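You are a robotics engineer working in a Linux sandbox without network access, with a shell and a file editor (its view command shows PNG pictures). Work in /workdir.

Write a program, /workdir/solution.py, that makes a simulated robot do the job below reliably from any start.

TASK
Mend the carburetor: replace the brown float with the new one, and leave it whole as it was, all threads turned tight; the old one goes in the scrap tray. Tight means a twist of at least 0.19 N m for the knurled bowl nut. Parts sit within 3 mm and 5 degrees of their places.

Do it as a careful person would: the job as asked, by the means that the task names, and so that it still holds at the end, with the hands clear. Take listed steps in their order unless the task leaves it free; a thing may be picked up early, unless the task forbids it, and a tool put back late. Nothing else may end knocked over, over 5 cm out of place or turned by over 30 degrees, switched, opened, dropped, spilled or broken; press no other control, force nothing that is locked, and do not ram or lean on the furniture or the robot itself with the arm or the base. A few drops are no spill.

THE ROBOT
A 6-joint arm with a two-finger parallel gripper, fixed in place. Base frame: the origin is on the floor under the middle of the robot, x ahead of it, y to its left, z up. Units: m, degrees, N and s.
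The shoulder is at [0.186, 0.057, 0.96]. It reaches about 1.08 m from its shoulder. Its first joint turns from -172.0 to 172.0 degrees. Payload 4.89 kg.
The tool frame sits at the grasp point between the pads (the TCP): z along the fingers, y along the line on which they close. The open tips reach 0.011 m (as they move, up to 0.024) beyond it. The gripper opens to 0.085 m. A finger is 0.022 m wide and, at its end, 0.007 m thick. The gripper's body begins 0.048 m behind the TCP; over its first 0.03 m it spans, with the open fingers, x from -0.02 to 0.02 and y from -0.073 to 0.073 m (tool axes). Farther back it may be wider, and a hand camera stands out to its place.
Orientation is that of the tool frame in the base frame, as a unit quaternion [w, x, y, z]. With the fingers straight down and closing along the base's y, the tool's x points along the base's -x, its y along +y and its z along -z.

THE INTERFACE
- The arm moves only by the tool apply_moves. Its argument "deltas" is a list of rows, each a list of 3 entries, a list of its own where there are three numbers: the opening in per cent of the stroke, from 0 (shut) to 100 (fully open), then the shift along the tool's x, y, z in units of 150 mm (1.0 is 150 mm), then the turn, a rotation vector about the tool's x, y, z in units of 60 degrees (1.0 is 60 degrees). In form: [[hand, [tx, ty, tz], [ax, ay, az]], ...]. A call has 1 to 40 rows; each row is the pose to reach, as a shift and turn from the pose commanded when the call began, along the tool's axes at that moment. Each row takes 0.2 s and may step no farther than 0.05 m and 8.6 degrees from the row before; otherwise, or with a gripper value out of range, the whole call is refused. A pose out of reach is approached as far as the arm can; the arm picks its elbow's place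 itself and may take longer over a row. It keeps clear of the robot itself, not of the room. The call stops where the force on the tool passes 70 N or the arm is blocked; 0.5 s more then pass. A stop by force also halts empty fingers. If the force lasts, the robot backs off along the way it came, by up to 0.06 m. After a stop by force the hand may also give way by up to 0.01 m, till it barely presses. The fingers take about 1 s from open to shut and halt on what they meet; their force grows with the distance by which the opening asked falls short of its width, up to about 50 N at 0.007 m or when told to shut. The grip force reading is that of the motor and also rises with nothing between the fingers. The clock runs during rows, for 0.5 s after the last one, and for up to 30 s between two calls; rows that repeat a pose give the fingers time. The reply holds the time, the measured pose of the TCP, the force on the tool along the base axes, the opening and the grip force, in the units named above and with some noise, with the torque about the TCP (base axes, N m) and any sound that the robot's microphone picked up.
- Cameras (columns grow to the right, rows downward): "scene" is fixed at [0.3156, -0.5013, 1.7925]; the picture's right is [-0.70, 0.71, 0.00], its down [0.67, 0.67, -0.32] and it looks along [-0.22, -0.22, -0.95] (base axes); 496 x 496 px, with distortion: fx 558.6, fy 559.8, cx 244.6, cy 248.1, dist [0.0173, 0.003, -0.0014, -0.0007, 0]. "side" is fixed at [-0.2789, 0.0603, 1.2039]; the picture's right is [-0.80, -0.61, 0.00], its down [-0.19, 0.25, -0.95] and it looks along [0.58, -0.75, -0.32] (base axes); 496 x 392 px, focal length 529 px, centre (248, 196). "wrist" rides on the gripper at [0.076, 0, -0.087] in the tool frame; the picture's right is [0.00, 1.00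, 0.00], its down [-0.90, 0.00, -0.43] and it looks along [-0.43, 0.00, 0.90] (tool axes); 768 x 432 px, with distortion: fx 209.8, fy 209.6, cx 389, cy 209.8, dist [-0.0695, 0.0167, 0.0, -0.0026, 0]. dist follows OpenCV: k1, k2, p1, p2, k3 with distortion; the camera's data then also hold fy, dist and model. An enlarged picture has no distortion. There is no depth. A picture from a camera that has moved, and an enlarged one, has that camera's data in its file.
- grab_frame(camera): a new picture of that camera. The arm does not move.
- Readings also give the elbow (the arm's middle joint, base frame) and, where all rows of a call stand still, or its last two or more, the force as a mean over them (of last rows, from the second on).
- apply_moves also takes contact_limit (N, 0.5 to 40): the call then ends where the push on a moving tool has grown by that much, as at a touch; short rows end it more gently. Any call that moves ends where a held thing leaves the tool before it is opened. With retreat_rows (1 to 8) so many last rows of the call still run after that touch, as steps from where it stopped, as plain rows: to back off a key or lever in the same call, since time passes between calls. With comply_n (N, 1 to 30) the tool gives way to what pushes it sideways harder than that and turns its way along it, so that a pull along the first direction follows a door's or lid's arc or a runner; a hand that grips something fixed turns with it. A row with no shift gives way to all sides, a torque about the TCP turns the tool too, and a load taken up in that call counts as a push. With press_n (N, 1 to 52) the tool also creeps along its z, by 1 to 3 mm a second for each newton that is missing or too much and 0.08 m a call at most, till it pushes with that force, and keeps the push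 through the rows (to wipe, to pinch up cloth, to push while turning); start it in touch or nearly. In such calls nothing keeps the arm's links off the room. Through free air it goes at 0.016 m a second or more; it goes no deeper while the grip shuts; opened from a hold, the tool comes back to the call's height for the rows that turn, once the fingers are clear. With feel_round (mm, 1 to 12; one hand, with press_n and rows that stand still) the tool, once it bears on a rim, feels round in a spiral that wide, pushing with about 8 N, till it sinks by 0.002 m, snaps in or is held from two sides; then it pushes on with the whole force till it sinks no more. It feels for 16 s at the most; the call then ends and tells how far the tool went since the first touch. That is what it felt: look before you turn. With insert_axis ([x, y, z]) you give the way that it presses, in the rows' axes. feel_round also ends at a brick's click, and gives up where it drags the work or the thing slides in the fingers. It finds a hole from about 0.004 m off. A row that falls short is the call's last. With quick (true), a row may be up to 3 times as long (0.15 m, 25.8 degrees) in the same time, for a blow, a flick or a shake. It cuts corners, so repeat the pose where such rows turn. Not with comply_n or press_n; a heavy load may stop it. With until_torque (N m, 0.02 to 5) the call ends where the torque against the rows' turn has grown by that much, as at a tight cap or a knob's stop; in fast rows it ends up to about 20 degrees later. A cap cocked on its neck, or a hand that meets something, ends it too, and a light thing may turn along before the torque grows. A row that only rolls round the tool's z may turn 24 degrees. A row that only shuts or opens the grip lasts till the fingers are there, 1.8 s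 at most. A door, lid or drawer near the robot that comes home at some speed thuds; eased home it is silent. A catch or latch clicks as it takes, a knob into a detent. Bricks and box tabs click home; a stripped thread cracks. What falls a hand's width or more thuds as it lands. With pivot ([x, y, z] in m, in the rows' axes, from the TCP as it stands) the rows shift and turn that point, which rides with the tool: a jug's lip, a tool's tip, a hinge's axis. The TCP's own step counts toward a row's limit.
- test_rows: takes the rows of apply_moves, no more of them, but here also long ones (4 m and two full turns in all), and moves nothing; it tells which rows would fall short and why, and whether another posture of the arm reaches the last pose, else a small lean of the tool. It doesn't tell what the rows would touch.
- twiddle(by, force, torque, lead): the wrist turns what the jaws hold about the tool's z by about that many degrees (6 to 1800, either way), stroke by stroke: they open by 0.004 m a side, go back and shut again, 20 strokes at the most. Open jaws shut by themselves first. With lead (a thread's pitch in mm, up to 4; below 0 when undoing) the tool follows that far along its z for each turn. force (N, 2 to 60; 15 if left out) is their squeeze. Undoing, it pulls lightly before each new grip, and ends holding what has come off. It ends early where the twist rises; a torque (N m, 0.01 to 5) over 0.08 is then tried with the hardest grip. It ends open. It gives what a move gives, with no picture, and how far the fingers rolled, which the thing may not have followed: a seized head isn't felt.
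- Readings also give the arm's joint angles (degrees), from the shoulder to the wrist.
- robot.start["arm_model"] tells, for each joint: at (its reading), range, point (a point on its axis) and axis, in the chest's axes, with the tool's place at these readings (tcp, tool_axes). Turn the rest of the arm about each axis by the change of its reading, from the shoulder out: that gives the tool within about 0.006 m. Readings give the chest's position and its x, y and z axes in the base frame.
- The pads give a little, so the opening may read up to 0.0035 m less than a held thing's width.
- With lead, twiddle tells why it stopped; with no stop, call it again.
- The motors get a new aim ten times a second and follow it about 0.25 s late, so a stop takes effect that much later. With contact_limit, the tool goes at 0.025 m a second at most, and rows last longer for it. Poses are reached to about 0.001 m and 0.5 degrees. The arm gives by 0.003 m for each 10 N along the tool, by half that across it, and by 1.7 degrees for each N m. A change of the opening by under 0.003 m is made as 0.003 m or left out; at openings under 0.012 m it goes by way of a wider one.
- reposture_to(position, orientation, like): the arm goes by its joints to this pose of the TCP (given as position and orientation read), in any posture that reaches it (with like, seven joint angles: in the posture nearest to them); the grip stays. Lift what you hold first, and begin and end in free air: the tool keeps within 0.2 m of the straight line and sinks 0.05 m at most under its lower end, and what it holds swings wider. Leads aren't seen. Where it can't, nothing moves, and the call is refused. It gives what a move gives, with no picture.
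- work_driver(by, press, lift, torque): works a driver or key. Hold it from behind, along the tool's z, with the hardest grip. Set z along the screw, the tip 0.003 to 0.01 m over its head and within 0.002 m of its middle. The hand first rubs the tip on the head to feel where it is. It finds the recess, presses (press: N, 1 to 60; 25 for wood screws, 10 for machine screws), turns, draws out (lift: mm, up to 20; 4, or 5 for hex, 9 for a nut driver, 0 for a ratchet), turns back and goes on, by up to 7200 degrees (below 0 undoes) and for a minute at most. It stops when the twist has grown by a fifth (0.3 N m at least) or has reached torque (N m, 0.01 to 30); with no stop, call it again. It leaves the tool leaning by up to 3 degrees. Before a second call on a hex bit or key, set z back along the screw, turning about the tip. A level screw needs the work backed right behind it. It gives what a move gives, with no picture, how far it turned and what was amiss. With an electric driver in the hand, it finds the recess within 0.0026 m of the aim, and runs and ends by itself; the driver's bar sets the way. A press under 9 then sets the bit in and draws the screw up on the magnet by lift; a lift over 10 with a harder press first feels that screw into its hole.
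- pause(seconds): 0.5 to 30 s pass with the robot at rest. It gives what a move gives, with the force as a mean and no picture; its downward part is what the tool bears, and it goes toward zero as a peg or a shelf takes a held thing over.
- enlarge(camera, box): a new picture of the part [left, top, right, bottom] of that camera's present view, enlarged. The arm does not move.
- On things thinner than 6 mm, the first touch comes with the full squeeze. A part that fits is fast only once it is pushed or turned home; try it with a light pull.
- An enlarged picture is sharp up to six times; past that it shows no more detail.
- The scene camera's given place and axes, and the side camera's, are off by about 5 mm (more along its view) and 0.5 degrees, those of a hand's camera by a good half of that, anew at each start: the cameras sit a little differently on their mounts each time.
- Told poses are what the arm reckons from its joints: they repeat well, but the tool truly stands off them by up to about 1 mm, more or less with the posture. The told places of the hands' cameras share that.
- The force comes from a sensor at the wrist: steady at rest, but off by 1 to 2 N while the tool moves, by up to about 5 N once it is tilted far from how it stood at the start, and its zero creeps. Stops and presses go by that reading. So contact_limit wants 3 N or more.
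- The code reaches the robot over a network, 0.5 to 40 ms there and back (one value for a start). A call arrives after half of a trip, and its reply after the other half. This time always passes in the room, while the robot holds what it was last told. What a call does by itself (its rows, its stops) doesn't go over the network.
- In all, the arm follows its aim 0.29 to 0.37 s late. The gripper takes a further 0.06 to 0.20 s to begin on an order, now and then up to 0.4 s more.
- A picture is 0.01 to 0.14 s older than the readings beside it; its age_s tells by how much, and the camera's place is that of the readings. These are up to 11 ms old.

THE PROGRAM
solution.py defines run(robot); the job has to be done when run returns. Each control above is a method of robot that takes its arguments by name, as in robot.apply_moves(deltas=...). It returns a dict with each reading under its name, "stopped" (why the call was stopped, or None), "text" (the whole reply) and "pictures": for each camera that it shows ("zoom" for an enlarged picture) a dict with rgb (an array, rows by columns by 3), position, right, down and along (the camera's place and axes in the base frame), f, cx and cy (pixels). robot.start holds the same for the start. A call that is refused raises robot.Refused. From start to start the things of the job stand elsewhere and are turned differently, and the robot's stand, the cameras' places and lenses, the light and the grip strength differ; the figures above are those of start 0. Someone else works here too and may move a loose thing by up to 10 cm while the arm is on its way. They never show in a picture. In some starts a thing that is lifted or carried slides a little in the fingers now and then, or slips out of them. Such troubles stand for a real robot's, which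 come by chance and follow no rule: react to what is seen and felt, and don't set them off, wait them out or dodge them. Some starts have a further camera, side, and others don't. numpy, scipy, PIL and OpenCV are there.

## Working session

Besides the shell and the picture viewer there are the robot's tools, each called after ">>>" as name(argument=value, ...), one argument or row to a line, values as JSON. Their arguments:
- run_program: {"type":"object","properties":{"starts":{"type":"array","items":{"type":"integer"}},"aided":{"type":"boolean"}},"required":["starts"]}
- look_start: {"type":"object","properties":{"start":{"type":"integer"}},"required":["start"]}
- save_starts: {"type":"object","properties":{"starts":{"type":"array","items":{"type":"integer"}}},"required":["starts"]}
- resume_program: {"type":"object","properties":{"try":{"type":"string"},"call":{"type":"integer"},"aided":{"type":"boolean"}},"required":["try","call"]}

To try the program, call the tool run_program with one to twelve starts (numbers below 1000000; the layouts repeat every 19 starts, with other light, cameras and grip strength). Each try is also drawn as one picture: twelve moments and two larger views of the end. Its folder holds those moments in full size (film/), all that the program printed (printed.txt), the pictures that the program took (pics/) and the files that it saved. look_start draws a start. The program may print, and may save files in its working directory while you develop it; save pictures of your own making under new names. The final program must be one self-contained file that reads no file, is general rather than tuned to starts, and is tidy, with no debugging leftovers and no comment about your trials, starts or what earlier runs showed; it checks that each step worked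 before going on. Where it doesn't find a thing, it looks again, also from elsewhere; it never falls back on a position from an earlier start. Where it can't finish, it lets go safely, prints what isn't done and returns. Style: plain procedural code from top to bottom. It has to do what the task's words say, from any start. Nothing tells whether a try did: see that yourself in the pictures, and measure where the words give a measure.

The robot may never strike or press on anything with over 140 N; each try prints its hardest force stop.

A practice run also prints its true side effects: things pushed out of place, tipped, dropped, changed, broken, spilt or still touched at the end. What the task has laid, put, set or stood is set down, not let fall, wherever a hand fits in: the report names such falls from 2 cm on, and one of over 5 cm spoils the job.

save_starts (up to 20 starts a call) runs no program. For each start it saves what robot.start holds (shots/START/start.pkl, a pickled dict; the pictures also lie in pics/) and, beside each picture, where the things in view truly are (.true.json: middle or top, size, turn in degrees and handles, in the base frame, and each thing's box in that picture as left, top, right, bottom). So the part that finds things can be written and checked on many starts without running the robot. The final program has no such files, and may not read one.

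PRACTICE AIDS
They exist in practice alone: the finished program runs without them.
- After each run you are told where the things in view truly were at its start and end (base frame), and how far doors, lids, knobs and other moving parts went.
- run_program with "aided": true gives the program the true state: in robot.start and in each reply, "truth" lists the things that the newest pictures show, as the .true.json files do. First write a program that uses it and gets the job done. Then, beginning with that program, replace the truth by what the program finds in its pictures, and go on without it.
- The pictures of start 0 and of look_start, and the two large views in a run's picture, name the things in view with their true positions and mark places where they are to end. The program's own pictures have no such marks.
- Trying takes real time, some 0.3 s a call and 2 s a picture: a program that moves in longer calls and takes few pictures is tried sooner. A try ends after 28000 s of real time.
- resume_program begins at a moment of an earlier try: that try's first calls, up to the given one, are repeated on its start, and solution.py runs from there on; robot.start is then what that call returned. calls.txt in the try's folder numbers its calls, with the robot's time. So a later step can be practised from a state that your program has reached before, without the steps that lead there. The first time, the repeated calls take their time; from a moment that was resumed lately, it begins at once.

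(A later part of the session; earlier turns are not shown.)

```bash
cd /workdir; sed -n 430,860p dev/main.py
```

```text
    """How well a fit meets the edges and fills its outline with the part's colour.

    Lying flat is favoured, and most so upside down, where more of the rims are faint.
    """
    outline = cv2.convexHull(np.int32(project(view, found.foot + part.hull @ frame_of(found.axis).T) * 2))
    filled = (cv2.fillConvexPoly(np.zeros_like(likeness), outline, 1, shift=3) * likeness).sum()
    area = np.pi * (part.radius * pixels_per_metre(view, found.foot) / 4) ** 2
    return found.quality + 0.5 * filled / area + {0: 0.1, 180: 0.2}.get(tilt_of(found.axis), 0)


def fit_any_way(job, view, part, ground):
    """The best likely fit among the ways in which the part can lie near a point of the ground, or None."""
    likeness = 2 * colour_mask(view, part.colour) - view['free']
    likeness = cv2.resize(likeness, None, fx=0.25, fy=0.25, interpolation=cv2.INTER_AREA)
    fits = [fit_part(view, part, ground, 0.008)]
    for tipped in (False, True):
        if not tipped or max(found.quality for found in fits) < 0.7:
            fits += [fit_part(view, part, way.foot, 0.003, way.axis) for tilt in part.tilts
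                     if bool(tilt % 180) == tipped for way in likely_ways(view, likeness, part, ground, tilt)]
    fits = [found for found in fits if is_likely(job, view, part, found)]
    return max(fits, key=lambda found: standing(view, likeness, part, found), default=None)


def on_stud(job, place):
    return apart(place, job.deck) < 0.004


# ---------------------------------------------------------------- the map of the bench

def map_points(job, height):
    """The middles of the map's cells, so high over the bench."""
    y, x = (np.mgrid[:CELLS, :CELLS] - CELLS // 2) * CELL
    return np.dstack([job.deck[0] + x, job.deck[1] + y, np.full_like(x, job.bench + height)])


def map_cells(job, points):
    return (points - job.deck)[..., :2] / CELL + CELLS // 2


def disc(radius):
    size = 2 * int(round(radius / CELL)) + 1
    return cv2.getStructuringElement(cv2.MORPH_ELLIPSE, (size, size))


def note_bench(job, view):
    """Enter in the map where this view shows bare bench and where it does not."""
    points = map_points(job, 0)
    pixels = project(view, points)
    steep = apart(points, view['origin']) < 1.3 * (view['origin'][2] - job.bench)
    seen = steep & (sample(view['free'], pixels) > 0)
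    job.bare[seen] = sample(colour_mask(view, BENCH), pixels)[seen] > 0.5
    job.eyes = job.eyes[-2:] + [view['origin']]


def bench_heights(job, without=None):
    """How high the things on the bench may stand: a broad thing is taken to rise steeply from its edge.

    A part can be left out, with what it hid from the latest views.
    """
    points = map_points(job, 0)
    _, patches, sizes, _ = cv2.connectedComponentsWithStats(job.bare, connectivity=4)
    bare = (patches > 0) & (sizes[patches, cv2.CC_STAT_AREA] * CELL ** 2 > 0.005)
    covered = np.uint8(~bare)
    if without:
        hull = without.place + without.hull @ frame_of(without.axis).T
        hidden = [hull + (hull - eye) * (hull[:, 2:] - job.bench) / (eye[2] - hull[:, 2:]) for eye in job.eyes]
        cv2.fillConvexPoly(covered, cv2.convexHull(np.int32(map_cells(job, np.vstack([hull, *hidden])).round())), 0)
    covered = cv2.morphologyEx(covered, cv2.MORPH_OPEN, disc(CELL))
    depth = cv2.distanceTransform(covered, cv2.DIST_L2, 5) * CELL
    broad = cv2.distanceTransform(np.uint8(depth < 0.085), cv2.DIST_L2, 5) * CELL < 0.11
    heights = covered * np.where(broad, np.minimum(0.03 + 2.2 * depth, 0.28), LOOSE_HEIGHT)
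    if job.tray:
        heights[in_tray(job, points, -TRAY_WALL)] = TRAY_RIM
        heights[in_tray(job, points, 0)] = 0
    from_stud = apart(points, job.deck)
    heights[from_stud < 0.05] = DECK_HEIGHT
    heights[from_stud < 0.028] = DECK_HEIGHT + NUT_TOP
    return np.float32(heights)


def in_tray(job, points, margin):
    return (abs((points - job.tray.place) @ job.tray.sides.T) < TRAY_SIZE / 2 - TRAY_WALL - margin).all(-1)


def best_places(job, merit, least, spacing):
    """The places on the bench with the highest merit, each some way from those before it."""
    points, merit = map_points(job, 0), merit.copy()
    while merit.max() > least:
        place = points[np.unravel_index(merit.argmax(), merit.shape)]
        yield place
        merit[apart(points, place) < spacing] = least


def spot_part(job, view, part, clearly, near=None):
    """Up to three places at which the view shows something of the part's colour and size, clearly or at all."""
    points = map_points(job, 0.7 * part.height)
    tinted, bench = (sample(colour_mask(view, colour), project(view, points)) for colour in (part.colour, BENCH))
    radius = np.hypot(*np.mgrid[-16:17, -16:17]) * CELL
    inside, around = (np.float32(ring / ring.sum())
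                      for ring in (radius < part.radius, abs(radius - part.radius - 0.012) < 0.004))
    likeness, alone = np.maximum(cv2.filter2D(tinted, -1, inside - around), 0), cv2.filter2D(bench, -1, around)
    likeness = np.where(alone > 0.95, np.sqrt(likeness), likeness)
    merit = likeness + 0.5 * alone
    merit[(likeness < 0.3) | (merit < 1.05 * clearly) | (bench_heights(job) > DECK_HEIGHT + 0.02)] = 0
    if near is not None:
        merit = merit - apart(points, near)
    return list(itertools.islice(best_places(job, merit, 0.3, 0.025), 3))


def spot_tray(job, view):
    """The red rectangle of the tray's size, which may be partly hidden, and the directions of its sides."""
    points = map_points(job, TRAY_RIM)
    redness = sample(2 * colour_mask(view, RED) - view['free'], project(view, points))
    y, x = np.mgrid[-34:35, -34:35] * CELL
    tray, best = None, 0.3
    for angle in np.radians(np.arange(0, 180, 5)):
        sides = np.array([heading(angle), heading(angle + np.pi / 2)])
        beyond = (abs(np.dstack([x, y]) @ sides[:, :2].T) - TRAY_SIZE / 2).max(2)
        pattern = np.float32(2 * (beyond < 0) - (beyond < 0.012))
        likeness = cv2.filter2D(redness, -1, pattern / abs(pattern).sum(), borderType=cv2.BORDER_CONSTANT)
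        if likeness.max() > best:
            best, middle = likeness.max(), points[np.unravel_index(likeness.argmax(), likeness.shape)]
            tray = SimpleNamespace(place=at_level(middle, job.bench + TRAY_FLOOR), sides=sides)
    return tray


# ---------------------------------------------------------------- the arm

def note(job, reply):
    w, x, y, z = reply['orientation']
    job.place, job.axes = np.array(reply['position'], float), Rotation.from_quat([x, y, z, w]).as_matrix()
    job.gap, job.force, job.twist = reply['finger_gap'], np.array(reply['wrist_force']), reply['moment'][2]


def trust_readings(job, share=1.0):
    """Bring the pose that the arm is believed to aim at toward the measured one."""
    job.aim_place = job.aim_place + share * (job.place - job.aim_place)
    job.aim_axes = turn(share * Rotation.from_matrix(job.axes @ job.aim_axes.T).as_rotvec()) @ job.aim_axes


def changes_along(job, poses):
    """The shifts (m) and the turns (degrees, running on past half a turn) to these poses, along the tool's axes."""
    changes = [np.zeros(6)]
    for place, axes in poses:
        rotation = Rotation.from_matrix(job.aim_axes.T @ axes).as_rotvec(degrees=True)
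        if np.linalg.norm(rotation - changes[-1][3:]) > 200:
            rotation = rotation - 360 * unit(rotation)
        changes.append(np.concatenate([(place - job.aim_place) @ job.aim_axes, rotation]))
    return changes


def make_row(job, change):
    return [float(100 * job.opening / STROKE), (change[:3] / 0.15).tolist(), (change[3:] / 60).tolist()]


def follow(job, poses, touch=None):
    """Move through poses, with `touch` only until the push has grown by so many N; tell if it got to the last."""
    step = touch * 0.7 * MM if touch else 0.035 if job.held else 0.045
    changes, rows = changes_along(job, poses), []
    for start, end in zip(changes, changes[1:]):
        count = max(np.linalg.norm((end - start)[:3]) / step, np.linalg.norm((end - start)[3:]) / 8)
        rows += [make_row(job, change) for change in np.linspace(start, end, int(min(count, 38)) + 2)[1:]]
    if len(rows) > 39:
        return follow(job, poses[:len(poses) // 2], touch) and follow(job, poses[len(poses) // 2:], touch)
    reply = job.robot.apply_moves(deltas=rows + rows[-1:], **({'contact_limit': touch} if touch else {}))
    note(job, reply)
    way = poses[-1][0] - job.aim_place
    if not reply['stopped'] and 'out of reach' not in reply['text']:
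        job.aim_place, job.aim_axes = poses[-1]
        trust_readings(job, 0 if touch or not way.any() else 0.3)
        return True
    if "on the row's line" in reply['text'] and way.any():
        job.aim_place = job.aim_place + unit(way) * ((job.place - job.aim_place) @ unit(way))
    else:
        trust_readings(job)
    if 'left the tool' in reply['text']:
        lose(job)
    return False


def move(job, place=None, axes=None, opening=None, touch=None):
    """Move in a straight line; what is not given stays as it is."""
    job.opening = job.opening if opening is None else opening
    return follow(job, [(job.aim_place if place is None else place, job.aim_axes if axes is None else axes)], touch)


def lower(job, place):
    """Go down to a place, the last stretch gently, and stop at a touch; tell if it got there."""
    if job.aim_place[2] > place[2] + 0.05 and not move(job, place + UP * 0.035, touch=8):
        return False
    return move(job, place, touch=4)


def hand_points(gap):
    """Points all over the gripper and its camera, in the tool frame."""
    boxes = hand_boxes(gap) + [((0.06, -0.016, -0.115), (0.1, 0.016, -0.08))]
    return np.vstack([list(itertools.product(*np.linspace(low, high, 4).T)) for low, high in boxes])


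def safe_levels(job, poses):
    """How high the TCP goes across at these poses: over everything, or with a part no higher than it has to."""
    top = job.deck[2] + TRAVEL_HEIGHT
    if not job.held:
        return np.full(len(poses), top)
    heights = np.maximum(cv2.dilate(bench_heights(job), disc(0.009)), LOOSE_HEIGHT)
    load = np.vstack([hand_points(job.gap), job.held.offset + job.held.part.hull @ frame_of(job.held.axis).T])
    needed = [(sample(heights, map_cells(job, place + load @ axes.T)) - load @ axes[2]).max() for place, axes in poses]
    return np.minimum(job.bench + np.array(needed) + 0.009, top)


def rise(job):
    """Go straight up to a safe level; where the robot's body is in the way, right the empty hand and reach out."""
    empty, top = not job.held, at_level(job.aim_place, safe_levels(job, [(job.aim_place, job.aim_axes)])[0])
    if job.aim_place[2] > top[2] - 0.003 or move(job, top):
        return True
    yaw, _ = yaw_and_lean(top, job.aim_axes)
    return empty and any(move(job, top + out * heading(bearing(top)), tool_axes(top, yaw)) for out in (0, 0.04, -0.04))


def routes(start, end, steps):
    """Ways across, in at least so many short steps: straight, or swinging round before or after reaching out."""
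    swing = (bearing(end) - bearing(start) + np.pi) % (2 * np.pi) - np.pi
    angles = bearing(start) + np.linspace(0, swing, 2 + int(abs(swing) / 0.2))
    arcs = [[at_level(SWING_AXIS + apart(point, SWING_AXIS) * heading(angle), point[2]) for angle in angles]
            for point in (start, end)]
    for corners in ([start, end], arcs[0] + [end], [start] + arcs[1]):
        lengths = np.cumsum([0, *np.linalg.norm(np.diff(corners, axis=0), axis=1)])
        stops = np.linspace(0, lengths[-1], int(np.clip(lengths[-1] / 0.02, steps, 24)) + 2)[1:]
        yield np.transpose([np.interp(stops, lengths, values) for values in np.transpose(corners)])


def plan(job, place, axes, below=None):
    """Poses that lead to this one, if the arm can also reach a little way round it and the place below.

    With a part in the hand they keep to the safe levels instead of the given height.
    """
    first, last = yaw_and_lean(job.aim_place, job.aim_axes), yaw_and_lean(place, axes)
    end = at_level(place, job.aim_place[2]) if job.held else place
    for route in routes(job.aim_place, end, np.linalg.norm(last - first) / 8):
        angles = np.linspace(first, last, len(route) + 1)[1:]
        turns = [tool_axes(point, yaw, lean) for point, (yaw, lean) in zip(route, angles)]
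        if job.held:
            levels = safe_levels(job, list(zip(route, turns)))
            route[:, 2] = [(levels - 1.4 * apart(route, point)).max() for point in route]
        spare = [place + 0.01 * heading(bearing(place) + angle) for angle in np.radians([0, 120, 240])]
        poses, beyond = list(zip(route, turns)), spare + ([] if below is None else [route[-1], below])
        changes = changes_along(job, poses + [(point, axes) for point in beyond])
        verdict = job.robot.test_rows(deltas=[make_row(job, change) for change in changes[1:]])['text']
        if 'short by' not in verdict:
            return poses if job.held else poses[::-2][::-1]
        if 'body' not in verdict:
            break
    return None


def travel(job, place, axes):
    """Rise and go across to a pose in free air; tell if it got there."""
    poses = rise(job) and plan(job, place, axes)
    return bool(poses) and follow(job, poses)


def clash(job, heights, pose, gap):
    """How far the hand and the arm's wrist would reach into the things on the bench; nearness counts a little."""
    if on_stud(job, pose.point):
        return 0.0
    left = heading(bearing(pose.place) + np.pi / 2)
    wrist = pose.place - WRIST_LENGTH * pose.axes[:, 2]
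    inner = wrist + 0.1 * unit(np.cross(left, pose.axes[:, 2]))
    joints = np.vstack([middle + 0.05 * circle(8) - 0.06 * UP for middle in (wrist, inner, inner - 0.127 * left)])
    hand = pose.place + hand_points(gap) @ pose.axes.T
    total = 0.0
    for points, grown, weight in ((hand, heights[0], 1.0), (hand, heights[1], 0.2), (joints, heights[2], 0.5)):
        depths = np.maximum(sample(grown, map_cells(job, points)) - np.maximum(points[:, 2] - job.bench, 0), 0)
        total += weight * (depths.max() + 2 * depths.mean() * (points is hand))
    return total


def hand_poses(point, offset, leans=LEANS, best_yaw=0):
    """Poses that put a point at `offset` in the tool frame, each with a cost for the hand's turn and lean."""
    for yaw, lean in itertools.product(range(-90, 91, 15), leans):
        axes = tool_axes(point, yaw, lean)
        yield SimpleNamespace(place=point - axes @ offset, axes=axes, upward=UP @ axes, point=point,
                              cost=(0.02 * abs(abs(yaw) - best_yaw) + 0.5 * abs(lean)) * MM)


def hover(job, poses, gap, without=None):
    """Go over the best of the poses by its cost and the room that it leaves; returns it, or None where that failed."""
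    if not rise(job):
        return None
    heights = bench_heights(job, without)
    heights = [cv2.dilate(heights, disc(margin)) for margin in (0.003, 0.012)] + [np.minimum(heights, 0.19)]
    refused = []
    for pose in sorted(poses, key=lambda pose: pose.cost + clash(job, heights, pose, gap)):
        wrist = pose.place - WRIST_LENGTH * pose.axes[:, 2]
        if all(np.linalg.norm(wrist - other) > 0.012 for other in refused):
            way = plan(job, at_level(pose.place, job.deck[2] + TRAVEL_HEIGHT), pose.axes, below=pose.place)
            if way:
                return pose if follow(job, way) else None
            refused.append(wrist)
    return None


def wrist_views(job, point):
    """Wide views of the wrist camera: toward a point, and then from ever other places round it."""
    outward, left = heading(bearing(point)), heading(bearing(point) + np.pi / 2)
    for back, aside in ((0.1, 0), (0.1, 0.1), (0.1, -0.1), (0.22, 0.1), (0.1, 0.25), (0.1, -0.25), (0.22, -0.1)):
        place = at_level(point - back * outward + aside * left, job.deck[2] + TRAVEL_HEIGHT + 0.12)
        if travel(job, place, tool_axes(place)):
            yield look(job, 'wrist')


def search_views(job, point):
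    """Views in which to seek something: from where the arm is, then from elsewhere and with the scene camera."""
    for view in itertools.chain([look(job, 'wrist')], wrist_views(job, point)):
        note_bench(job, view)
        yield view
        yield look(job, 'scene')


# ---------------------------------------------------------------- finding the carburetor

def spot_carburetor(job, camera, view):
    """The deck's place, if one of the brass things that stand free on the bench proves to be the carburetor."""
    bench, guesses = colour_mask(view, BENCH), []
    brass = cv2.morphologyEx(np.uint8(colour_mask(view, BRASS)), cv2.MORPH_OPEN, np.ones((2, 2), np.uint8))
    for outline in cv2.findContours(brass, cv2.RETR_EXTERNAL, cv2.CHAIN_APPROX_NONE)[0]:
        middle, radius = cv2.minEnclosingCircle(outline)
        if radius > 6:
            bench_round = sample(bench, middle + 2.8 * radius * circle(48)[:, :2]).mean()
            guesses.append((bench_round, view['origin'] + ray(view, middle) * view['focal'][0] * 0.027 / radius))
    for _, bowl in sorted(guesses, key=lambda guess: -guess[0])[:4]:
        close = look_closely(job, camera, bowl, 0.05)
        found = fit(job.carburetor, close, bowl - UP * 0.022, 0.012, 0.25 * np.linalg.norm(bowl - view['origin']))
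        if found.quality > 0.4 and has_colour(close, job.nut, found.foot + UP * NUT_HOME):
            return found.foot
    return None


def find_carburetor(job):
    """Find it roughly, swinging the arm out of the way where need be; returns the view that shows it."""
    start = job.aim_place
    for swing in (0, 0.5, -0.5, 1.0, -1.0):
        place = SWING_AXIS + turn(UP * swing) @ (start - SWING_AXIS)
        poses = swing and plan(job, place, tool_axes(place))
        if not swing or poses and follow(job, poses):
            for camera in ('scene', 'wrist'):
                view = look(job, camera)
                job.deck = spot_carburetor(job, camera, view)
                if job.deck is not None:
                    return view
    raise Stuck('the carburetor was not found')


def view_carburetor(job, across, deep):
    view = look_closely(job, 'wrist', job.deck + UP * 0.035, 0.03 + across)
    return view, fit(job.carburetor, view, job.deck, across, deep)


def approach_carburetor(job):
    """Come over the nut by two ever nearer looks, and take its height by a touch; returns a wide view."""
    for wide in wrist_views(job, job.deck):
        _, found = view_carburetor(job, 0.02, 0.04)
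        if found.quality > 0.4:
            break
    else:
        raise Stuck('the wrist camera does not see the carburetor')
    job.deck = found.foot
    if not travel(job, job.deck + UP * (TRAVEL_HEIGHT + 0.015), tool_axes(job.deck)):
        raise Stuck('the carburetor is out of reach')
    _, found = view_carburetor(job, 0.012, 0.018)
    job.deck = found.foot
    move(job, at_level(job.deck, job.aim_place[2]), opening=0.012)
    move(job)
    tips_on_nut = job.deck + UP * (NUT_TOP + 0.024)
    if found.quality < 0.4 or move(job, tips_on_nut - UP * 0.02, touch=4) or job.place[2] > tips_on_nut[2] + 0.02:
        raise Stuck('the top of the nut was not felt')
    job.deck = at_level(job.deck, job.place[2] - NUT_TOP - 0.024)
    job.bench = job.deck[2] - DECK_HEIGHT
    return wide


def calibrate(job):
    """Look at the carburetor with the hand turned three ways: that gives its place and the camera's error."""
    views, feet, wide = [], [], []
    rise(job)
    for yaw, height in ((-70, 0), (70, 0), (0, 0.04), (0, 0)):
        if move(job, job.deck + UP * (TRAVEL_HEIGHT + height), tool_axes(job.deck, yaw), opening=STROKE):
            view, found = view_carburetor(job, 0.01, 0.015)
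            if found.quality > 0.4:
                views.append(view)
                feet.append(found.foot)
            if not height:
                wide.append(look(job, 'wrist'))
    if len(views) < 3:
        raise Stuck('the carburetor could not be measured')
    matrix = np.vstack([np.hstack([np.eye(3)[:, :2], -view['axes'].T]) for view in views])
    first = np.linalg.lstsq(matrix, np.concatenate(feet - job.deck), rcond=None)[0]
    rough_error = np.concatenate([first[2:], np.zeros(3)])
    found = refine(job.carburetor, [remounted(view, rough_error) for view in views], job.deck + at_level(first, 0),
                   UP, [0.003, 0.003, 0, 0, 0, 0, 0.003, 0.003, 0.003, 0.005, 0.005, 0.005])
    if found.quality < 0.4:
        raise Stuck('the views of the carburetor do not agree')
    job.deck, job.mount_error = found.foot, rough_error + found.mount_error
    return wide


def survey(job):
    """Measure the carburetor and map the bench round it."""
    first = find_carburetor(job)
    rough_deck = job.deck
    wide = [approach_carburetor(job)] + calibrate(job)
    seen_deck = along_sight(first, rough_deck, rough_deck + UP * NUT_HOME, job.deck[2])
    first['origin'] = first['origin'] + job.deck - seen_deck
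    bare = job.bare.copy()
    for view in [first] + [remounted(view, job.mount_error) for view in wide]:
        note_bench(job, view)
        bare |= job.bare
    job.bare = bare
    return first


# ---------------------------------------------------------------- finding and taking a part

def accept(job, part, view, found):
    """Note how the part lies, if the fit is a good one; the stud or the ground settles its distance."""
    if found.quality < 0.45:
        return False
    part.place, part.axis = found.foot, UP if tilt_of(found.axis) < TIPPED else found.axis
    middle, ground = found.foot + part.axis * 0.75 * part.height, ground_under(part)
    floor = job.bench + (TRAY_FLOOR if job.tray and in_tray(job, ground, 0) else 0)
    if on_stud(job, ground) and abs(part.axis[2]) == 1:
```

```bash
cd /workdir; sed -n 860,1270p dev/main.py
```

```text
    if on_stud(job, ground) and abs(part.axis[2]) == 1:
        line = middle - view['origin']
        slide = (job.deck - found.foot)[:2] @ line[:2] / (line[:2] @ line[:2])
        part.place = at_level(job.deck, found.foot[2] + slide * line[2])
    elif ground[2] < floor + 0.005:
        part.place = along_sight(view, found.foot, middle, found.foot[2] + floor - ground[2])
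    return True


def look_at_part(job, part, foot, axis, margin):
    return look_closely(job, 'wrist', foot + axis * part.height / 2, part.radius + part.height / 4 + margin)


def measure(job, part, across):
    """Measure the part anew near its place; returns the fit, or None where it is not there."""
    view = look_at_part(job, part, part.place, part.axis, across + 0.002)
    found = fit_part(view, part, part.place, across, part.axis)
    coloured = tilt_of(part.axis) > TIPPED or has_colour(view, part, found.foot)
    return found if coloured and accept(job, part, view, found) else None


def upright_grips(part):
    """Grips from above. A small, thin part may be taken off the fingers' middle, best at their lower edge."""
    thin = part.height < THIN
    for aside in (0, -0.007, 0.007) if thin else (0,):
        for pose in hand_poses(part.place + UP * part.height / 2, np.array([aside, 0, part.hold - part.height / 2])):
            pose.cost += thin * (0.3 * abs(aside) + 10 * (aside * pose.upward[0] + 0.011 * abs(pose.upward[0])))
            yield pose


def turning_grips(part):
    """Grips on a tipped part by which it can be swung onto its foot or, if upside down, onto its side.

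    The hand leans toward the part's top when it takes it and the other way when it sets it down, with
    the fingers just clear of the ground both times; `upward` is what then points up, in the tool frame.
    Grips that do not swing the part serve to take it where there is more room.
    """
    tilt, waist = tilt_of(part.axis), part.place + part.axis * part.waist
    due = tilt if tilt < 120 else tilt - 90
    ways = np.radians(range(0, 360, 15)) if tilt == 180 else [np.arctan2(part.axis[1], part.axis[0])]
    swings = [(share * swing, swing) for share in (0.4, 0.5, 0.6) for swing in (due, min(due, 80))] + [(0, 0), (20, 0)]
    hull, hand = part.place + part.hull @ frame_of(part.axis).T, hand_points(2 * part.radius)
    for way, side, (lean, swing) in itertools.product(ways, (1, -1), swings):
        yaw = (np.degrees(way - bearing(waist)) + 90 * side + 270) % 360 - 180
        axes = tool_axes(waist, yaw, side * lean)
        upward = UP * np.cos(np.radians(swing)) + heading(way) * np.sin(np.radians(swing))
        place = waist - 0.012 * axes[:, 2]
        for up in (UP, upward):
            place = place + up * max((hull @ up).min() + MM - ((place + hand @ axes.T) @ up).min(), 0)
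        shallow = max((waist - place) @ axes[:, 2] - 0.018, 0)
        camera_dip = max((lean if side > 0 else swing - lean) - 38, 0)
        awkward = 0.02 * abs(yaw) + 0.3 * camera_dip + 0.1 * (due - swing) + 8 * (due - swing > 30)
        if abs(yaw) < 150:
            yield SimpleNamespace(place=place, axes=axes, upward=upward @ axes, point=waist,
                                  cost=shallow + awkward * MM)


def end_grips(part):
    """Grips across the ends of a part that lies on its side, which serve to take it where there is more room."""
    middle = part.place + part.axis * part.height / 2
    for side, lean in itertools.product((90, 270), LEANS):
        yaw = (np.degrees(np.arctan2(part.axis[1], part.axis[0]) - bearing(middle)) + side) % 360 - 180
        axes = tool_axes(middle, yaw, lean)
        if abs(yaw) < 150 and abs(part.axis[2]) < 0.25:
            yield SimpleNamespace(place=middle - (part.radius + 0.004) * axes[:, 2], axes=axes, upward=UP @ axes,
                                  point=middle, cost=(19 + 0.02 * abs(yaw) + 0.1 * abs(lean)) * MM)


def inspect(job, part, ground):
    """Go over a point of the ground and tell whether the part lies there; if it lies aside, go over it again."""
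    for _ in range(3):
        part.place, part.axis = ground, UP
        if not hover(job, upright_grips(part), part.opening, without=part):
            return False
        note_bench(job, look(job, 'wrist'))
        view = look_at_part(job, part, ground, UP, 0.012)
        found = fit_any_way(job, view, part, ground)
        if not found or not accept(job, part, view, found):
            return False
        ground, guess = ground_under(part), ground
        if apart(ground, guess) < 0.01:
            break
    return True


def find(job, part):
    """Find the part: where it was last, else wherever a view shows something like it, or on the carburetor."""
    last, tried = None if part.place is None else ground_under(part), []
    on_top = [job.deck + UP * part.seat, *(job.deck + UP * 0.8 * part.seat + 0.018 * circle(4))] * (last is not None)
    rise(job)
    move(job, opening=part.opening)
    if last is not None and inspect(job, part, last):
        return
    for count, view in enumerate(search_views(job, job.deck if last is None else last)):
        for guess in spot_part(job, view, part, count < 4, last) + on_top[:1 if count < 3 else None]:
            if all(apart(guess, other) > 0.005 for other in tried):
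                tried.append(guess)
                if inspect(job, part, guess):
                    return
    raise Stuck(f'the {part.name} was not found')


def twiddle(job, **how):
    """Turn the nut stroke by stroke; returns the robot's report."""
    reply = job.robot.twiddle(**how)
    note(job, reply)
    trust_readings(job)
    job.opening, job.nut.place = job.gap, at_level(job.deck, job.place[2] - job.nut.hold)
    return reply['text']


def fingers_round_nut(job):
    """Measure how high the nut is on the stud, and bring the open fingers square round it."""
    move(job, at_level(job.deck, job.aim_place[2]), tool_axes(job.deck), job.nut.opening)
    if not measure(job, job.nut, 0.005) or not on_stud(job, job.nut.place):
        raise Stuck('the bowl nut is not on the stud')
    move(job, job.nut.place + UP * job.nut.hold, touch=6)


def unscrew(job):
    """Turn the nut, which lies between the open fingers, off the stud; it ends in the grip.

    A nut that has caught on the very start of its thread is first turned on a little.
    """
    for _ in range(8):
        if job.nut.place[2] > job.deck[2] + job.nut.seat - 0.001:
            twiddle(job, by=180, lead=1, force=20, torque=0.25)
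        if 'come off' in twiddle(job, by=-800, lead=-1, force=30, torque=1):
            return
        fingers_round_nut(job)
    raise Stuck('the bowl nut does not come off')


def grip(job, part, pose):
    """Lower the hand round the part, which it is over, and shut it; tell whether the part is held."""
    seen, upright = part.place, tilt_of(part.axis) < TIPPED
    tips_on_ground = upright and part.height < THIN and not on_stud(job, seen)
    lower(job, pose.place - UP * 0.004 * tips_on_ground)
    if job.place[2] > pose.place[2] + 0.006 or not measure(job, part, 0.005) or apart(part.place, seen) > 0.003:
        return False
    screwed = upright and part is job.nut and on_stud(job, seen)
    if screwed:
        unscrew(job)
    move(job, opening=0.78 * part.height if abs(part.axis @ pose.axes[:, 1]) > 0.7 else part.squeeze)
    found = job.opening + 0.0015 < job.gap < 2 * part.radius + 0.001 and measure(job, part, 0.006)
    if not found:
        move(job, opening=part.opening)
        return False
    job.held = SimpleNamespace(part=part, offset=(part.place - job.place) @ job.axes, axis=part.axis @ job.axes,
                               seen=(found.foot - job.place) @ job.axes,
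                               upward=UP @ job.axes if upright else pose.upward)
    return not screwed or rise(job) and move(job, axes=tool_axes(job.deck))


def take(job, part):
    """Grip the part where it has just been measured, shunning grips that have failed; tell whether it is held."""
    poses = [*upright_grips(part)] if tilt_of(part.axis) < TIPPED else [*turning_grips(part), *end_grips(part)]
    for pose, failed in itertools.product(poses, part.failed_grips):
        pose.cost += 0.015 * (np.linalg.norm(pose.axes - failed.axes) < 0.5 and apart(pose.point, failed.point) < 0.01)
    pose = hover(job, poses, part.opening, without=part)
    if pose and not grip(job, part, pose):
        part.failed_grips.append(pose)
    return bool(job.held)


def lose(job):
    """Note that the held part has slipped out, and let it come to rest."""
    if job.held:
        part, job.held = job.held.part, None
        print(f'The {part.name} slipped out of the fingers.')
        over_stud = apart(job.place, job.deck) < 0.015
        part.place, part.axis = job.deck + UP * part.seat if over_stud else at_level(job.place, job.bench), UP
        job.robot.pause(seconds=2)


def check_hold(job):
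    """Measure how the held part lies in the fingers now; tell whether it is still there."""
    held = job.held
    if not held:
        return False
    part, foot, axis = held.part, job.place + job.axes @ held.seen, job.axes @ held.axis
    if job.gap < job.opening + 0.0015:
        lose(job)
        return False
    found = fit(part.shape, look_at_part(job, part, foot, axis, 0.008), foot, 0.007, 0.008, axis)
    slide = (found.foot - foot) @ job.axes
    sight = unit(held.seen - job.lenses['wrist']['origin'])
    if found.quality > 0.4 and np.linalg.norm(np.cross(slide, sight)) > 0.5 * MM:
        held.offset, held.seen = held.offset + slide, held.seen + slide
    return True


# ---------------------------------------------------------------- setting a part down

def carry(job, places, gap):
    """Bring the held part over one of these places, the earlier the better, the way up that it is to lie.

    A hand that leans far is turned across the arm; a part that stays on its side gets a quarter turn.
    Returns the hand's pose, with the point at which the part's foot is to be, or None where that failed.
    """
    held, poses = job.held, []
    if not held:
        return None
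    lean, tilt = lean_of(held.upward), np.degrees(np.arccos(np.clip(held.axis @ held.upward, -1, 1)))
    yaw = min(abs(yaw_and_lean(job.aim_place, job.aim_axes)[0]), 90)
    best_yaw = 90 if abs(lean) > 33 else (90 - yaw) * (tilt > 45)
    for rank, place in enumerate(places):
        for pose in hand_poses(place + UP * foot_height(held.part, tilt), held.offset, [lean], best_yaw):
            pose.cost += 0.002 * rank
            poses.append(pose)
    pose = hover(job, poses, gap)
    return pose if check_hold(job) else None


def set_down(job, foot, axes, gap, tolerance):
    """Lower the held part onto a place, and let go if it has come to rest at that height; tell if so."""
    held = job.held
    place = foot - axes @ held.offset
    if apart(place, job.aim_place) > 0.4 * MM:
        move(job, at_level(place, job.aim_place[2]))
    if not job.held or lower(job, place - UP * 0.008) or not job.held:
        return False
    if job.place[2] > place[2] + tolerance and not check_hold(job):
        return False
    if job.place[2] + axes[2] @ held.offset > foot[2] + tolerance:
        return False
    held.part.place, held.part.axis, job.held = foot, axes @ held.axis, None
    move(job, opening=gap)
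    return True


def parking_places(job):
    """Bare places on the bench, the roomiest and handiest first."""
    points = map_points(job, 0)
    room = cv2.distanceTransform(np.uint8(bench_heights(job) == 0) & cv2.dilate(job.bare, disc(CELL)), cv2.DIST_L2, 5)
    merit = np.minimum(room * CELL, 0.065) - 0.1 * abs(apart(points, job.deck) - 0.12)
    merit[apart(points, SWING_AXIS) > apart(job.deck, SWING_AXIS) - 0.02] -= 0.03
    return itertools.islice(best_places(job, merit, 0.02, 0.05), 12)


def park(job):
    """Set the held part on a bare place of the bench; tell whether that worked."""
    part = job.held.part
    for tolerance in (0.005, 0.005, 0.01, 0.015, 0.02, 0.02):
        pose = carry(job, parking_places(job), part.opening)
        if pose:
            done = set_down(job, pose.point, pose.axes, part.opening, tolerance)
            job.bare[apart(map_points(job, 0), pose.point) < part.radius] = 0
            if done:
                return True
    return False


def find_tray(job):
    """Find the tray, and measure it from right above."""
    for view in search_views(job, job.tray.place if job.tray else job.deck):
        job.tray = spot_tray(job, view)
        if job.tray and apart(job.tray.place, job.place) > 0.03:
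            hover(job, hand_poses(job.tray.place, np.zeros(3)), job.gap)
            view = look(job, 'wrist')
            note_bench(job, view)
            job.tray = spot_tray(job, view)
        if job.tray:
            return
    raise Stuck('the scrap tray was not found')


def scrap(job):
    """Set the held part in the scrap tray; tell whether that worked."""
    gap = 2 * job.held.part.radius + 0.007
    pose = carry(job, [job.tray.place], gap)
    return bool(pose) and set_down(job, pose.point, pose.axes, gap, 0.005)


def thread_on(job):
    """Lower the held part over the stud onto its seat, trying round about where it catches; tell if that worked."""
    part = job.held.part
    pose = carry(job, [job.deck + UP * part.seat], part.opening)
    if not pose:
        return False
    for attempt, nudge in enumerate([0, 0, 0.8, 0.8, 0.8, 1.3, 1.3, 1.3, 1.3, 1.8, 1.8, 1.8, 1.8, 1.8]):
        if set_down(job, pose.point + nudge * MM * heading(2.4 * attempt), pose.axes, part.opening, 0.003):
            return True
        trust_readings(job, 1.0 if attempt == 0 else 0.0)
        if not job.held or not move(job, job.aim_place + UP * 0.004, pose.axes):
            break
    return False


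# ---------------------------------------------------------------- the steps of the job

def is_parked(job, part):
    return not on_stud(job, part.place) and part.place[2] < job.bench + 0.02


def is_scrapped(job, part):
    find_tray(job)
    return in_tray(job, part.place, 0.015) and part.place[2] < job.bench + TRAY_FLOOR + 0.003


def is_seated(job, part):
    return on_stud(job, part.place) and part.place[2] < job.deck[2] + part.seat + 0.0025


def transfer(job, part, put, is_there):
    """Take a part and put it somewhere, until a look shows that it has been set down there.

    A part that lies tipped, or that could not be put there, is first set down on the bench.
    """
    was_put = False
    for _ in range(16):
        find(job, part)
        upright = tilt_of(part.axis) < TIPPED
        if upright and is_there(job, part) and (was_put or put is park):
            return
        was_put = take(job, part) and upright and put(job)
        if job.held and not park(job) and job.held:
            raise Stuck(f'there is no room to set the {part.name} down')
    raise Stuck(f'the {part.name} did not get to its place')


def screw_on(job):
    """Run the nut down its thread until it bears on the washer."""
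    fingers_round_nut(job)
    for _ in range(14):
        resisted = 'rose' in twiddle(job, by=540, lead=1, force=20, torque=0.25)
        fingers_round_nut(job)
        if resisted and job.nut.place[2] < job.deck[2] + NUT_HOME + 0.002:
            return
        if resisted:
            twiddle(job, by=-270, lead=-1, force=30, torque=1)
            fingers_round_nut(job)
    raise Stuck('the bowl nut does not run down its thread')


def tighten(job):
    """Turn the nut on in small steps with the hardest grip until the wrist feels the twist aimed at."""
    greatest = 0.0
    for _ in range(3):
        move(job, axes=tool_axes(job.deck, 30))
        untwisted = np.mean([job.robot.pause(seconds=0.5)['moment'][2] for _ in range(4)])
        move(job, opening=0)
        for _ in range(25):
            move(job, axes=turn(-UP * np.radians(2)) @ job.aim_axes)
            greatest = max(greatest, job.twist - untwisted)
            if greatest > AIMED_TWIST:
                break
        move(job, opening=job.nut.opening)
        if greatest > AIMED_TWIST:
            return
    if greatest < TIGHT + 0.03:
        raise Stuck(f'the bowl nut took a twist of only {greatest:.2f} N m')


def withdraw(job):
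    """Set down what is still held, and take the open hand away from the work."""
    if job.held and not park(job) and job.held:
        lower(job, at_level(job.aim_place, job.bench))
    move(job, opening=max(job.opening, job.gap + 0.008) if job.gap < 0.07 else STROKE)
    job.held = None
    if job.deck is not None:
        next(wrist_views(job, job.deck), None)


def begin(robot):
    job = SimpleNamespace(robot=robot, held=None, deck=None, bench=None, tray=None, bench_tint={}, eyes=[],
                          mount_error=np.zeros(6), bare=np.zeros((CELLS, CELLS), np.uint8),
                          carburetor=make_carburetor(), opening=STROKE)
    note(job, robot.start)
    job.aim_place, job.aim_axes = job.place, job.axes
    job.lenses = {camera: make_view(robot.start['pictures'][camera]) for camera in ('scene', 'wrist')}
    wrist = job.lenses['wrist']
    wrist.update(origin=(wrist['origin'] - job.place) @ job.axes, axes=wrist['axes'] @ job.axes)
    return job


def run(robot):
    job = begin(robot)
    nut, washer, bowl, old_float, new_float = make_parts()
    job.nut = nut
    left = ['open the carburetor', 'scrap the brown float', 'fit the new float', 'close the carburetor',
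            'tighten the bowl nut']
    try:
        first = survey(job)
        job.tray = spot_tray(job, first)
        new_float.place = next(iter(spot_part(job, first, new_float, clearly=True)), None)
        for part in (nut, washer, bowl, old_float):
            part.place = job.deck + UP * (NUT_HOME if part is nut else part.seat)

        for part in (nut, washer, bowl):
            transfer(job, part, park, is_parked)
        left.pop(0)
        transfer(job, old_float, scrap, is_scrapped)
        left.pop(0)
        transfer(job, new_float, thread_on, is_seated)
        left.pop(0)
        for part in (bowl, washer, nut):
            transfer(job, part, thread_on, is_seated)
        screw_on(job)
        left.pop(0)
        tighten(job)
        print('The carburetor is mended.')
    except (Stuck, robot.Refused) as trouble:
        print(f'Stopped: {trouble}. Not done: {", ".join(left)}.')
    withdraw(job)
```

```bash
cd /workdir; grep -nE '^\[[0-9]+ [0-9.]+\] {1,3}[<>]' runs/027_start45/out.txt | cut -c1-170 | head -120
```

```text
1:[0 0] > find_carburetor
7:[3 0] < find_carburetor  deck [-18.4, -777.6, 809.8] DECKERR [1.6, -2.6, 1.8] mount [0.0, 0.0, 0.0, 0.0, 0.0, 0.0]
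8:[3 0] > approach_carburetor
22:[14 15.7] < approach_carburetor  deck [-17.2, -773.2, 808.3] DECKERR [2.8, 1.8, 0.3] mount [0.0, 0.0, 0.0, 0.0, 0.0, 0.0]
23:[14 15.7] > calibrate
40:[26 28.2] < calibrate  deck [-19.9, -775.4, 808.3] DECKERR [0.1, -0.4, 0.3] mount [-2.6, 1.1, 3.4, -0.9, -0.5, -3.7]
41:[26 28.2] > transfer bowl nut
42:[26 28.2]   > find bowl nut
54:[31 32.1]   < find bowl nut  
55:[31 32.1]   > take bowl nut
97:[48 239.4]   < take bowl nut True bowl nut q 0.83 offset [0.2, 0.0, 28.2] HELDERR ([0.4, 0.6, 0.3], 0)
98:[48 239.4]   > park
113:[55 248.4]   < park True 
114:[55 248.4]   > find bowl nut
127:[61 252.1]   < find bowl nut  
128:[61 252.1] < transfer bowl nut  
129:[61 252.1] > transfer sealing washer
130:[61 252.1]   > find sealing washer
142:[66 255.7]   < find sealing washer  
143:[66 255.7]   > take sealing washer
162:[72 263.3]   < take sealing washer True sealing washer q 0.87 offset [-0.4, 0.0, 21.3] HELDERR ([0.1, -0.4, 0.5], 1)
163:[72 263.3]   > park
187:[88 273.4]   < park True 
188:[88 273.4]   > find sealing washer
201:[94 277.3]   < find sealing washer  
202:[94 277.3] < transfer sealing washer  
203:[94 277.3] > transfer float bowl
204:[94 277.3]   > find float bowl
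216:[99 281.2]   < find float bowl  
217:[99 281.2]   > take float bowl
237:[106 291.2]   < take float bowl True float bowl q 0.82 offset [0.2, 0.4, 31.2] HELDERR ([0.1, -0.4, 0.3], 0)
238:[106 291.2]   > park
262:[122 302.1]   < park True 
263:[122 302.1]   > find float bowl
276:[128 305.7]   < find float bowl  
277:[128 305.7] < transfer float bowl  
278:[128 305.7] > transfer brown float
279:[128 305.7]   > find brown float
291:[133 309.9]   < find brown float  
292:[133 309.9]   > find_tray
299:[137 312.6]   < find_tray  TRAYERR [0.1, -0.4]
300:[137 312.6]   > take brown float
320:[144 322.4]   < take brown float True brown float q 0.82 offset [0.3, 0.2, 26.5] HELDERR ([0.1, -0.4, 1.0], 0)
321:[144 322.4]   > scrap
335:[150 331.3]   < scrap True 
336:[150 331.3]   > find brown float
431:[202 381.4]   < find brown float  
432:[202 381.4]   > find_tray
434:[203 381.4]   < find_tray  TRAYERR [0.1, -0.4]
435:[203 381.4] < transfer brown float  
436:[203 381.4] > transfer new float
437:[203 381.4]   > find new float
449:[208 385.6]   < find new float  
450:[208 385.6]   > take new float
470:[215 398.2]   < take new float True new float q 0.87 offset [-0.3, 0.2, 28.5] HELDERR ([0.7, -0.7, 0.4], 0)
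471:[215 398.2]   > thread_on
486:[222 409.2]   < thread_on True 
487:[222 409.2]   > find new float
500:[228 412.4]   < find new float  
501:[228 412.4] < transfer new float  
502:[228 412.4] > transfer float bowl
503:[228 412.4]   > find float bowl
515:[233 416.4]   < find float bowl  
516:[233 416.4]   > take float bowl
536:[240 429.8]   < take float bowl True float bowl q 0.84 offset [0.2, 0.0, 30.6] HELDERR ([0.5, -0.8, 0.5], 0)
537:[240 429.8]   > thread_on
552:[247 441.5]   < thread_on True 
553:[247 441.5]   > find float bowl
566:[253 444.7]   < find float bowl  
567:[253 444.7] < transfer float bowl  
568:[253 444.7] > transfer sealing washer
569:[253 444.7]   > find sealing washer
581:[258 449.9]   < find sealing washer  
582:[258 449.9]   > take sealing washer
602:[265 462.5]   < take sealing washer True sealing washer q 0.99 offset [-0.2, 0.3, 24.0] HELDERR ([0.0, 0.0, 0.7], 0)
603:[265 462.5]   > thread_on
617:[271 471.4]   < thread_on True 
618:[271 471.4]   > find sealing washer
631:[277 474.4]   < find sealing washer  
632:[277 474.4] < transfer sealing washer  
633:[277 474.4] > transfer bowl nut
634:[277 474.4]   > find bowl nut
646:[282 477.8]   < find bowl nut  
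647:[282 477.8]   > take bowl nut
667:[289 490.5]   < take bowl nut True bowl nut q 0.95 offset [-0.3, 0.0, 28.2] HELDERR ([-0.5, -0.8, -0.2], 0)
668:[289 490.5]   > thread_on
682:[295 497.9]   < thread_on True 
683:[295 497.9]   > find bowl nut
696:[301 500.9]   < find bowl nut  
697:[301 500.9] < transfer bowl nut  
698:[301 500.9] > screw_on
700:[302 502.7]   > measure bowl nut
705:[303 502.7]   < measure bowl nut  
709:[306 546.3]   > measure bowl nut
714:[307 546.3]   < measure bowl nut  
718:[310 589.1]   > measure bowl nut
723:[311 589.1]   < measure bowl nut  
727:[314 632.4]   > measure bowl nut
732:[315 632.4]   < measure bowl nut  
736:[318 675.5]   > measure bowl nut
741:[319 675.5]   < measure bowl nut  
745:[322 691.4]   > measure bowl nut
750:[323 691.4]   < measure bowl nut  
752:[324 692.5] < screw_on  
753:[324 692.5] > tighten
776:[346 715.9] < tighten  
778:[346 715.9] > withdraw
784:[351 719.6] < withdraw  
```

```bash
cd /workdir; sed -n 321,435p runs/027_start45/out.txt | cut -c1-220; ls runs/027_start45 | head -20; ls runs/027_start45/* | head -30
```

```text
[144 322.4]   > scrap
[144 322.4]     > hover
[145 323.8]       apply_moves {} 3 position: [-0.0198, -0.7753, 0.8979]; wrist_force: [-0.3, 0.4, -0.2]; moment: [-0.06, -0.06, 0.01]; finger_gap: 0.0396; gripper_force: 17.3
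[146 323.8]       test_rows every row is in reach
[147 326.1]       apply_moves {} 8 position: [0.1097, -0.8206, 0.81]; wrist_force: [-0.7, 0.0, 0.0]; moment: [0.0, -0.12, 0.01]; finger_gap: 0.0396; gripper_force: 17.4
[147 326.1]     < hover  lean 0 then 0 yaw 0 cost 0.0 point [109.1, -820.4, 744.3]
[147 326.1]     > check_hold
[148 326.1]       enlarge wrist pic 42
[148 326.1]       fit q 0.97 [109.5, -821.1, 782.8]
[148 326.1]     < check_hold True brown float q 0.97 offset [0.3, 0.2, 26.5] HELDERR ([-0.2, -0.3, 0.6], 0)
[148 326.1]     > set_down
[149 330.1]       apply_moves {'contact_limit': 4} 18 position: [0.1093, -0.8205, 0.7715]; wrist_force: [0.2, 0.1, 0.7]; moment: [-0.01, 0.0, 0.03]; finger_gap: 0.0396; gripper_force: 17.0; stopped in row 16: the force o
[150 331.3]       apply_moves {} 2 position: [0.1093, -0.8205, 0.7715]; wrist_force: [0.0, -0.1, 0.3]; mean force: [-0.05, 0.0, 0.41]; moment: [0.01, 0.0, 0.01]; finger_gap: 0.0467; gripper_force: 0.1
[150 331.3]     < set_down True 
[150 331.3]   < scrap True 
[150 331.3]   > find brown float
[151 332.9]     apply_moves {} 5 position: [0.109, -0.8208, 0.9107]; wrist_force: [-0.3, -0.2, -0.3]; moment: [0.05, -0.05, 0.0]; finger_gap: 0.0467; gripper_force: 0.0
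[152 334.0]     apply_moves {} 2 position: [0.109, -0.8208, 0.9106]; wrist_force: [-0.5, -0.1, -0.1]; mean force: [-0.44, -0.09, -0.23]; moment: [0.01, -0.08, 0.0]; finger_gap: 0.0541; gripper_force: 0.1
[152 334.0]     > inspect brown float
[152 334.0]       > hover
[153 334.0]         test_rows every row is in reach
[154 335.2]         apply_moves {} 2 position: [0.109, -0.8208, 0.9106]; wrist_force: [-0.2, 0.0, -0.1]; moment: [0.0, -0.04, 0.0]; finger_gap: 0.0541; gripper_force: 0.1
[154 335.2]       < hover  lean 0 then 0 yaw 0 cost 0.0 point [109.1, -820.4, 754.4]
[155 335.2]       grab_frame wrist pic 43
[156 335.2]       enlarge wrist pic 44
[156 335.2]     < inspect brown float False 
[157 335.2]     grab_frame wrist pic 45
[157 335.2]     > inspect brown float
[157 335.2]       > hover
[158 335.2]         test_rows every row is in reach
[159 337.4]         apply_moves {} 5 position: [-0.0204, -0.7743, 0.9099]; wrist_force: [-0.1, 0.2, 0.3]; moment: [-0.02, -0.03, 0.01]; finger_gap: 0.0541; gripper_force: 0.1
[159 337.4]       < hover  lean 0 then 0 yaw 0 cost 0.0 point [-19.9, -775.4, 822.4]
[160 337.4]       grab_frame wrist pic 46
[161 337.4]       enlarge wrist pic 47
[161 337.4]     < inspect brown float False 
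[162 337.4]     grab_frame scene pic 48
[163 337.4]     test_rows every row is in reach
[164 341.6]     apply_moves {} 6 position: [0.1033, -0.7207, 1.0297]; wrist_force: [-0.5, -0.1, -0.3]; moment: [0.01, -0.07, 0.0]; finger_gap: 0.0541; gripper_force: 0.2
[165 341.6]     grab_frame wrist pic 49
[166 341.6]     grab_frame scene pic 50
[166 341.6]     > inspect brown float
[166 341.6]       > hover
[167 341.6]         test_rows every row is in reach
[168 346.5]         apply_moves {} 19 position: [-0.002, -0.7759, 0.9097]; wrist_force: [-0.6, 0.0, 0.2]; moment: [0.0, -0.08, 0.01]; finger_gap: 0.0541; gripper_force: 0.1
[168 346.5]       < hover  lean 0 then 0 yaw -90 cost 1.8 point [-1.9, -775.4, 821.6]
[169 346.5]       grab_frame wrist pic 51
[170 346.5]       enlarge wrist pic 52
[170 346.5]     < inspect brown float False 
[170 346.5]     > inspect brown float
[170 346.5]       > hover
[171 346.5]         test_rows every row is in reach
[172 352.5]         apply_moves {} 13 position: [-0.0202, -0.7574, 0.9098]; wrist_force: [0.1, -0.2, 0.1]; moment: [0.03, 0.01, 0.01]; finger_gap: 0.0541; gripper_force: 0.1
[172 352.5]       < hover  lean 0 then 0 yaw 0 cost 0.0 point [-19.9, -757.4, 821.6]
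[173 352.5]       grab_frame wrist pic 53
[174 352.5]       enlarge wrist pic 54
[174 352.5]     < inspect brown float False 
[174 352.5]     > inspect brown float
[174 352.5]       > hover
[175 352.5]         test_rows every row is in reach
[176 357.9]         apply_moves {} 11 position: [-0.0375, -0.7753, 0.9104]; wrist_force: [-0.2, 0.1, -0.1]; moment: [-0.01, -0.02, 0.0]; finger_gap: 0.0541; gripper_force: 0.0
[176 357.9]       < hover  lean 0 then 0 yaw -75 cost 1.5 point [-37.9, -775.4, 821.6]
[177 357.9]       grab_frame wrist pic 55
[178 357.9]       enlarge wrist pic 56
[178 357.9]     < inspect brown float False 
[178 357.9]     > inspect brown float
[178 357.9]       > hover
[179 357.9]         test_rows every row is in reach
[180 362.8]         apply_moves {} 11 position: [-0.0205, -0.7932, 0.9102]; wrist_force: [-0.2, 0.0, 0.1]; moment: [0.01, -0.01, -0.02]; finger_gap: 0.0541; gripper_force: 0.1
[180 362.8]       < hover  lean 0 then 0 yaw 0 cost 0.0 point [-19.9, -793.4, 821.6]
[181 362.8]       grab_frame wrist pic 57
[182 362.8]       enlarge wrist pic 58
[182 362.8]     < inspect brown float False 
[183 362.8]     test_rows every row is in reach
[184 367.0]     apply_moves {} 8 position: [0.2035, -0.7144, 1.0301]; wrist_force: [-0.7, -0.1, 0.2]; moment: [0.0, -0.12, 0.01]; finger_gap: 0.0541; gripper_force: 0.1
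[185 367.0]     grab_frame wrist pic 59
[185 367.0]     > inspect brown float
[185 367.0]       > hover
[186 367.0]         test_rows every row is in reach
[187 369.2]         apply_moves {} 6 position: [0.1085, -0.8199, 0.9101]; wrist_force: [-0.1, -0.1, -0.1]; moment: [0.02, -0.03, 0.0]; finger_gap: 0.0541; gripper_force: 0.0
[187 369.2]       < hover  lean 0 then 0 yaw 0 cost 0.0 point [109.1, -820.4, 750.4]
[188 369.2]       grab_frame wrist pic 60
[189 369.2]       enlarge wrist pic 61
[189 369.2]     < inspect brown float False 
[189 369.2]     > inspect brown float
[189 369.2]       > hover
[190 369.2]         test_rows every row is in reach
[191 373.0]         apply_moves {} 13 position: [-0.1188, -0.7846, 0.9105]; wrist_force: [0.1, 0.2, 0.3]; moment: [-0.04, 0.0, -0.01]; finger_gap: 0.0541; gripper_force: 0.1
[191 373.0]       < hover  lean 0 then 0 yaw 90 cost 1.8 point [-118.9, -784.4, 750.4]
[192 373.0]       grab_frame wrist pic 62
[193 373.0]       enlarge wrist pic 63
[193 373.0]     < inspect brown float False 
[193 373.0]     > inspect brown float
[193 373.0]       > hover
[194 373.0]         test_rows every row is in reach
[195 377.2]         apply_moves {} 5 position: [-0.1132, -0.7581, 0.9104]; wrist_force: [-0.3, 0.0, 0.1]; moment: [0.04, -0.06, 0.0]; finger_gap: 0.0541; gripper_force: 0.1
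[195 377.2]       < hover  lean 0 then 0 yaw 60 cost 1.2 point [-112.9, -757.4, 750.4]
[196 377.2]       grab_frame wrist pic 64
[197 377.2]       enlarge wrist pic 65
[197 377.2]     < inspect brown float False 
[198 377.2]     grab_frame scene pic 66
[198 377.2]     > inspect brown float
[198 377.2]       > hover
[199 377.2]         test_rows every row is in reach
[200 381.4]         apply_moves {} 7 position: [0.1156, -0.8262, 0.9104]; wrist_force: [-0.1, -0.1, 0.3]; moment: [0.01, -0.01, -0.01]; finger_gap: 0.0541; gripper_force: 0.1
[200 381.4]       < hover  lean 0 then 0 yaw 0 cost 0.0 point [115.1, -826.4, 750.4]
[201 381.4]       grab_frame wrist pic 67
[202 381.4]       enlarge wrist pic 68
[202 381.4]       > accept brown float
[202 381.4]       < accept brown float True q 0.84 tilt 0 head 0 true ([109.0, -820.0, 754.0], 0, True) place [109.7, -820.5, 744.3] free-place [0.0, -0.2, -0.6] ERR [0.7, -0.5, 0.4]
[202 381.4]     < inspect brown float True 
[202 381.4]   < find brown float  
[202 381.4]   > find_tray
[203 381.4]     grab_frame wrist pic 69
[203 381.4]   < find_tray  TRAYERR [0.1, -0.4]
[203 381.4] < transfer brown float  
calls.txt
film
film.png
log.pkl
out.txt
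pics
printed.txt
solution.py
runs/027_start45/calls.txt
runs/027_start45/film.png
runs/027_start45/log.pkl
runs/027_start45/out.txt
runs/027_start45/printed.txt
runs/027_start45/solution.py

runs/027_start45/film:
00_0s.png
01_12s.png
02_31s.png
03_105s.png
04_247s.png
05_291s.png
06_340s.png
07_379s.png
08_448s.png
09_497s.png
10_631s.png
11_720s.png

runs/027_start45/pics:
000_scene.json
000_scene.png
000_side.json
000_side.png
000_wrist.json
000_wrist.png
001_scene.json
001_scene.png
```

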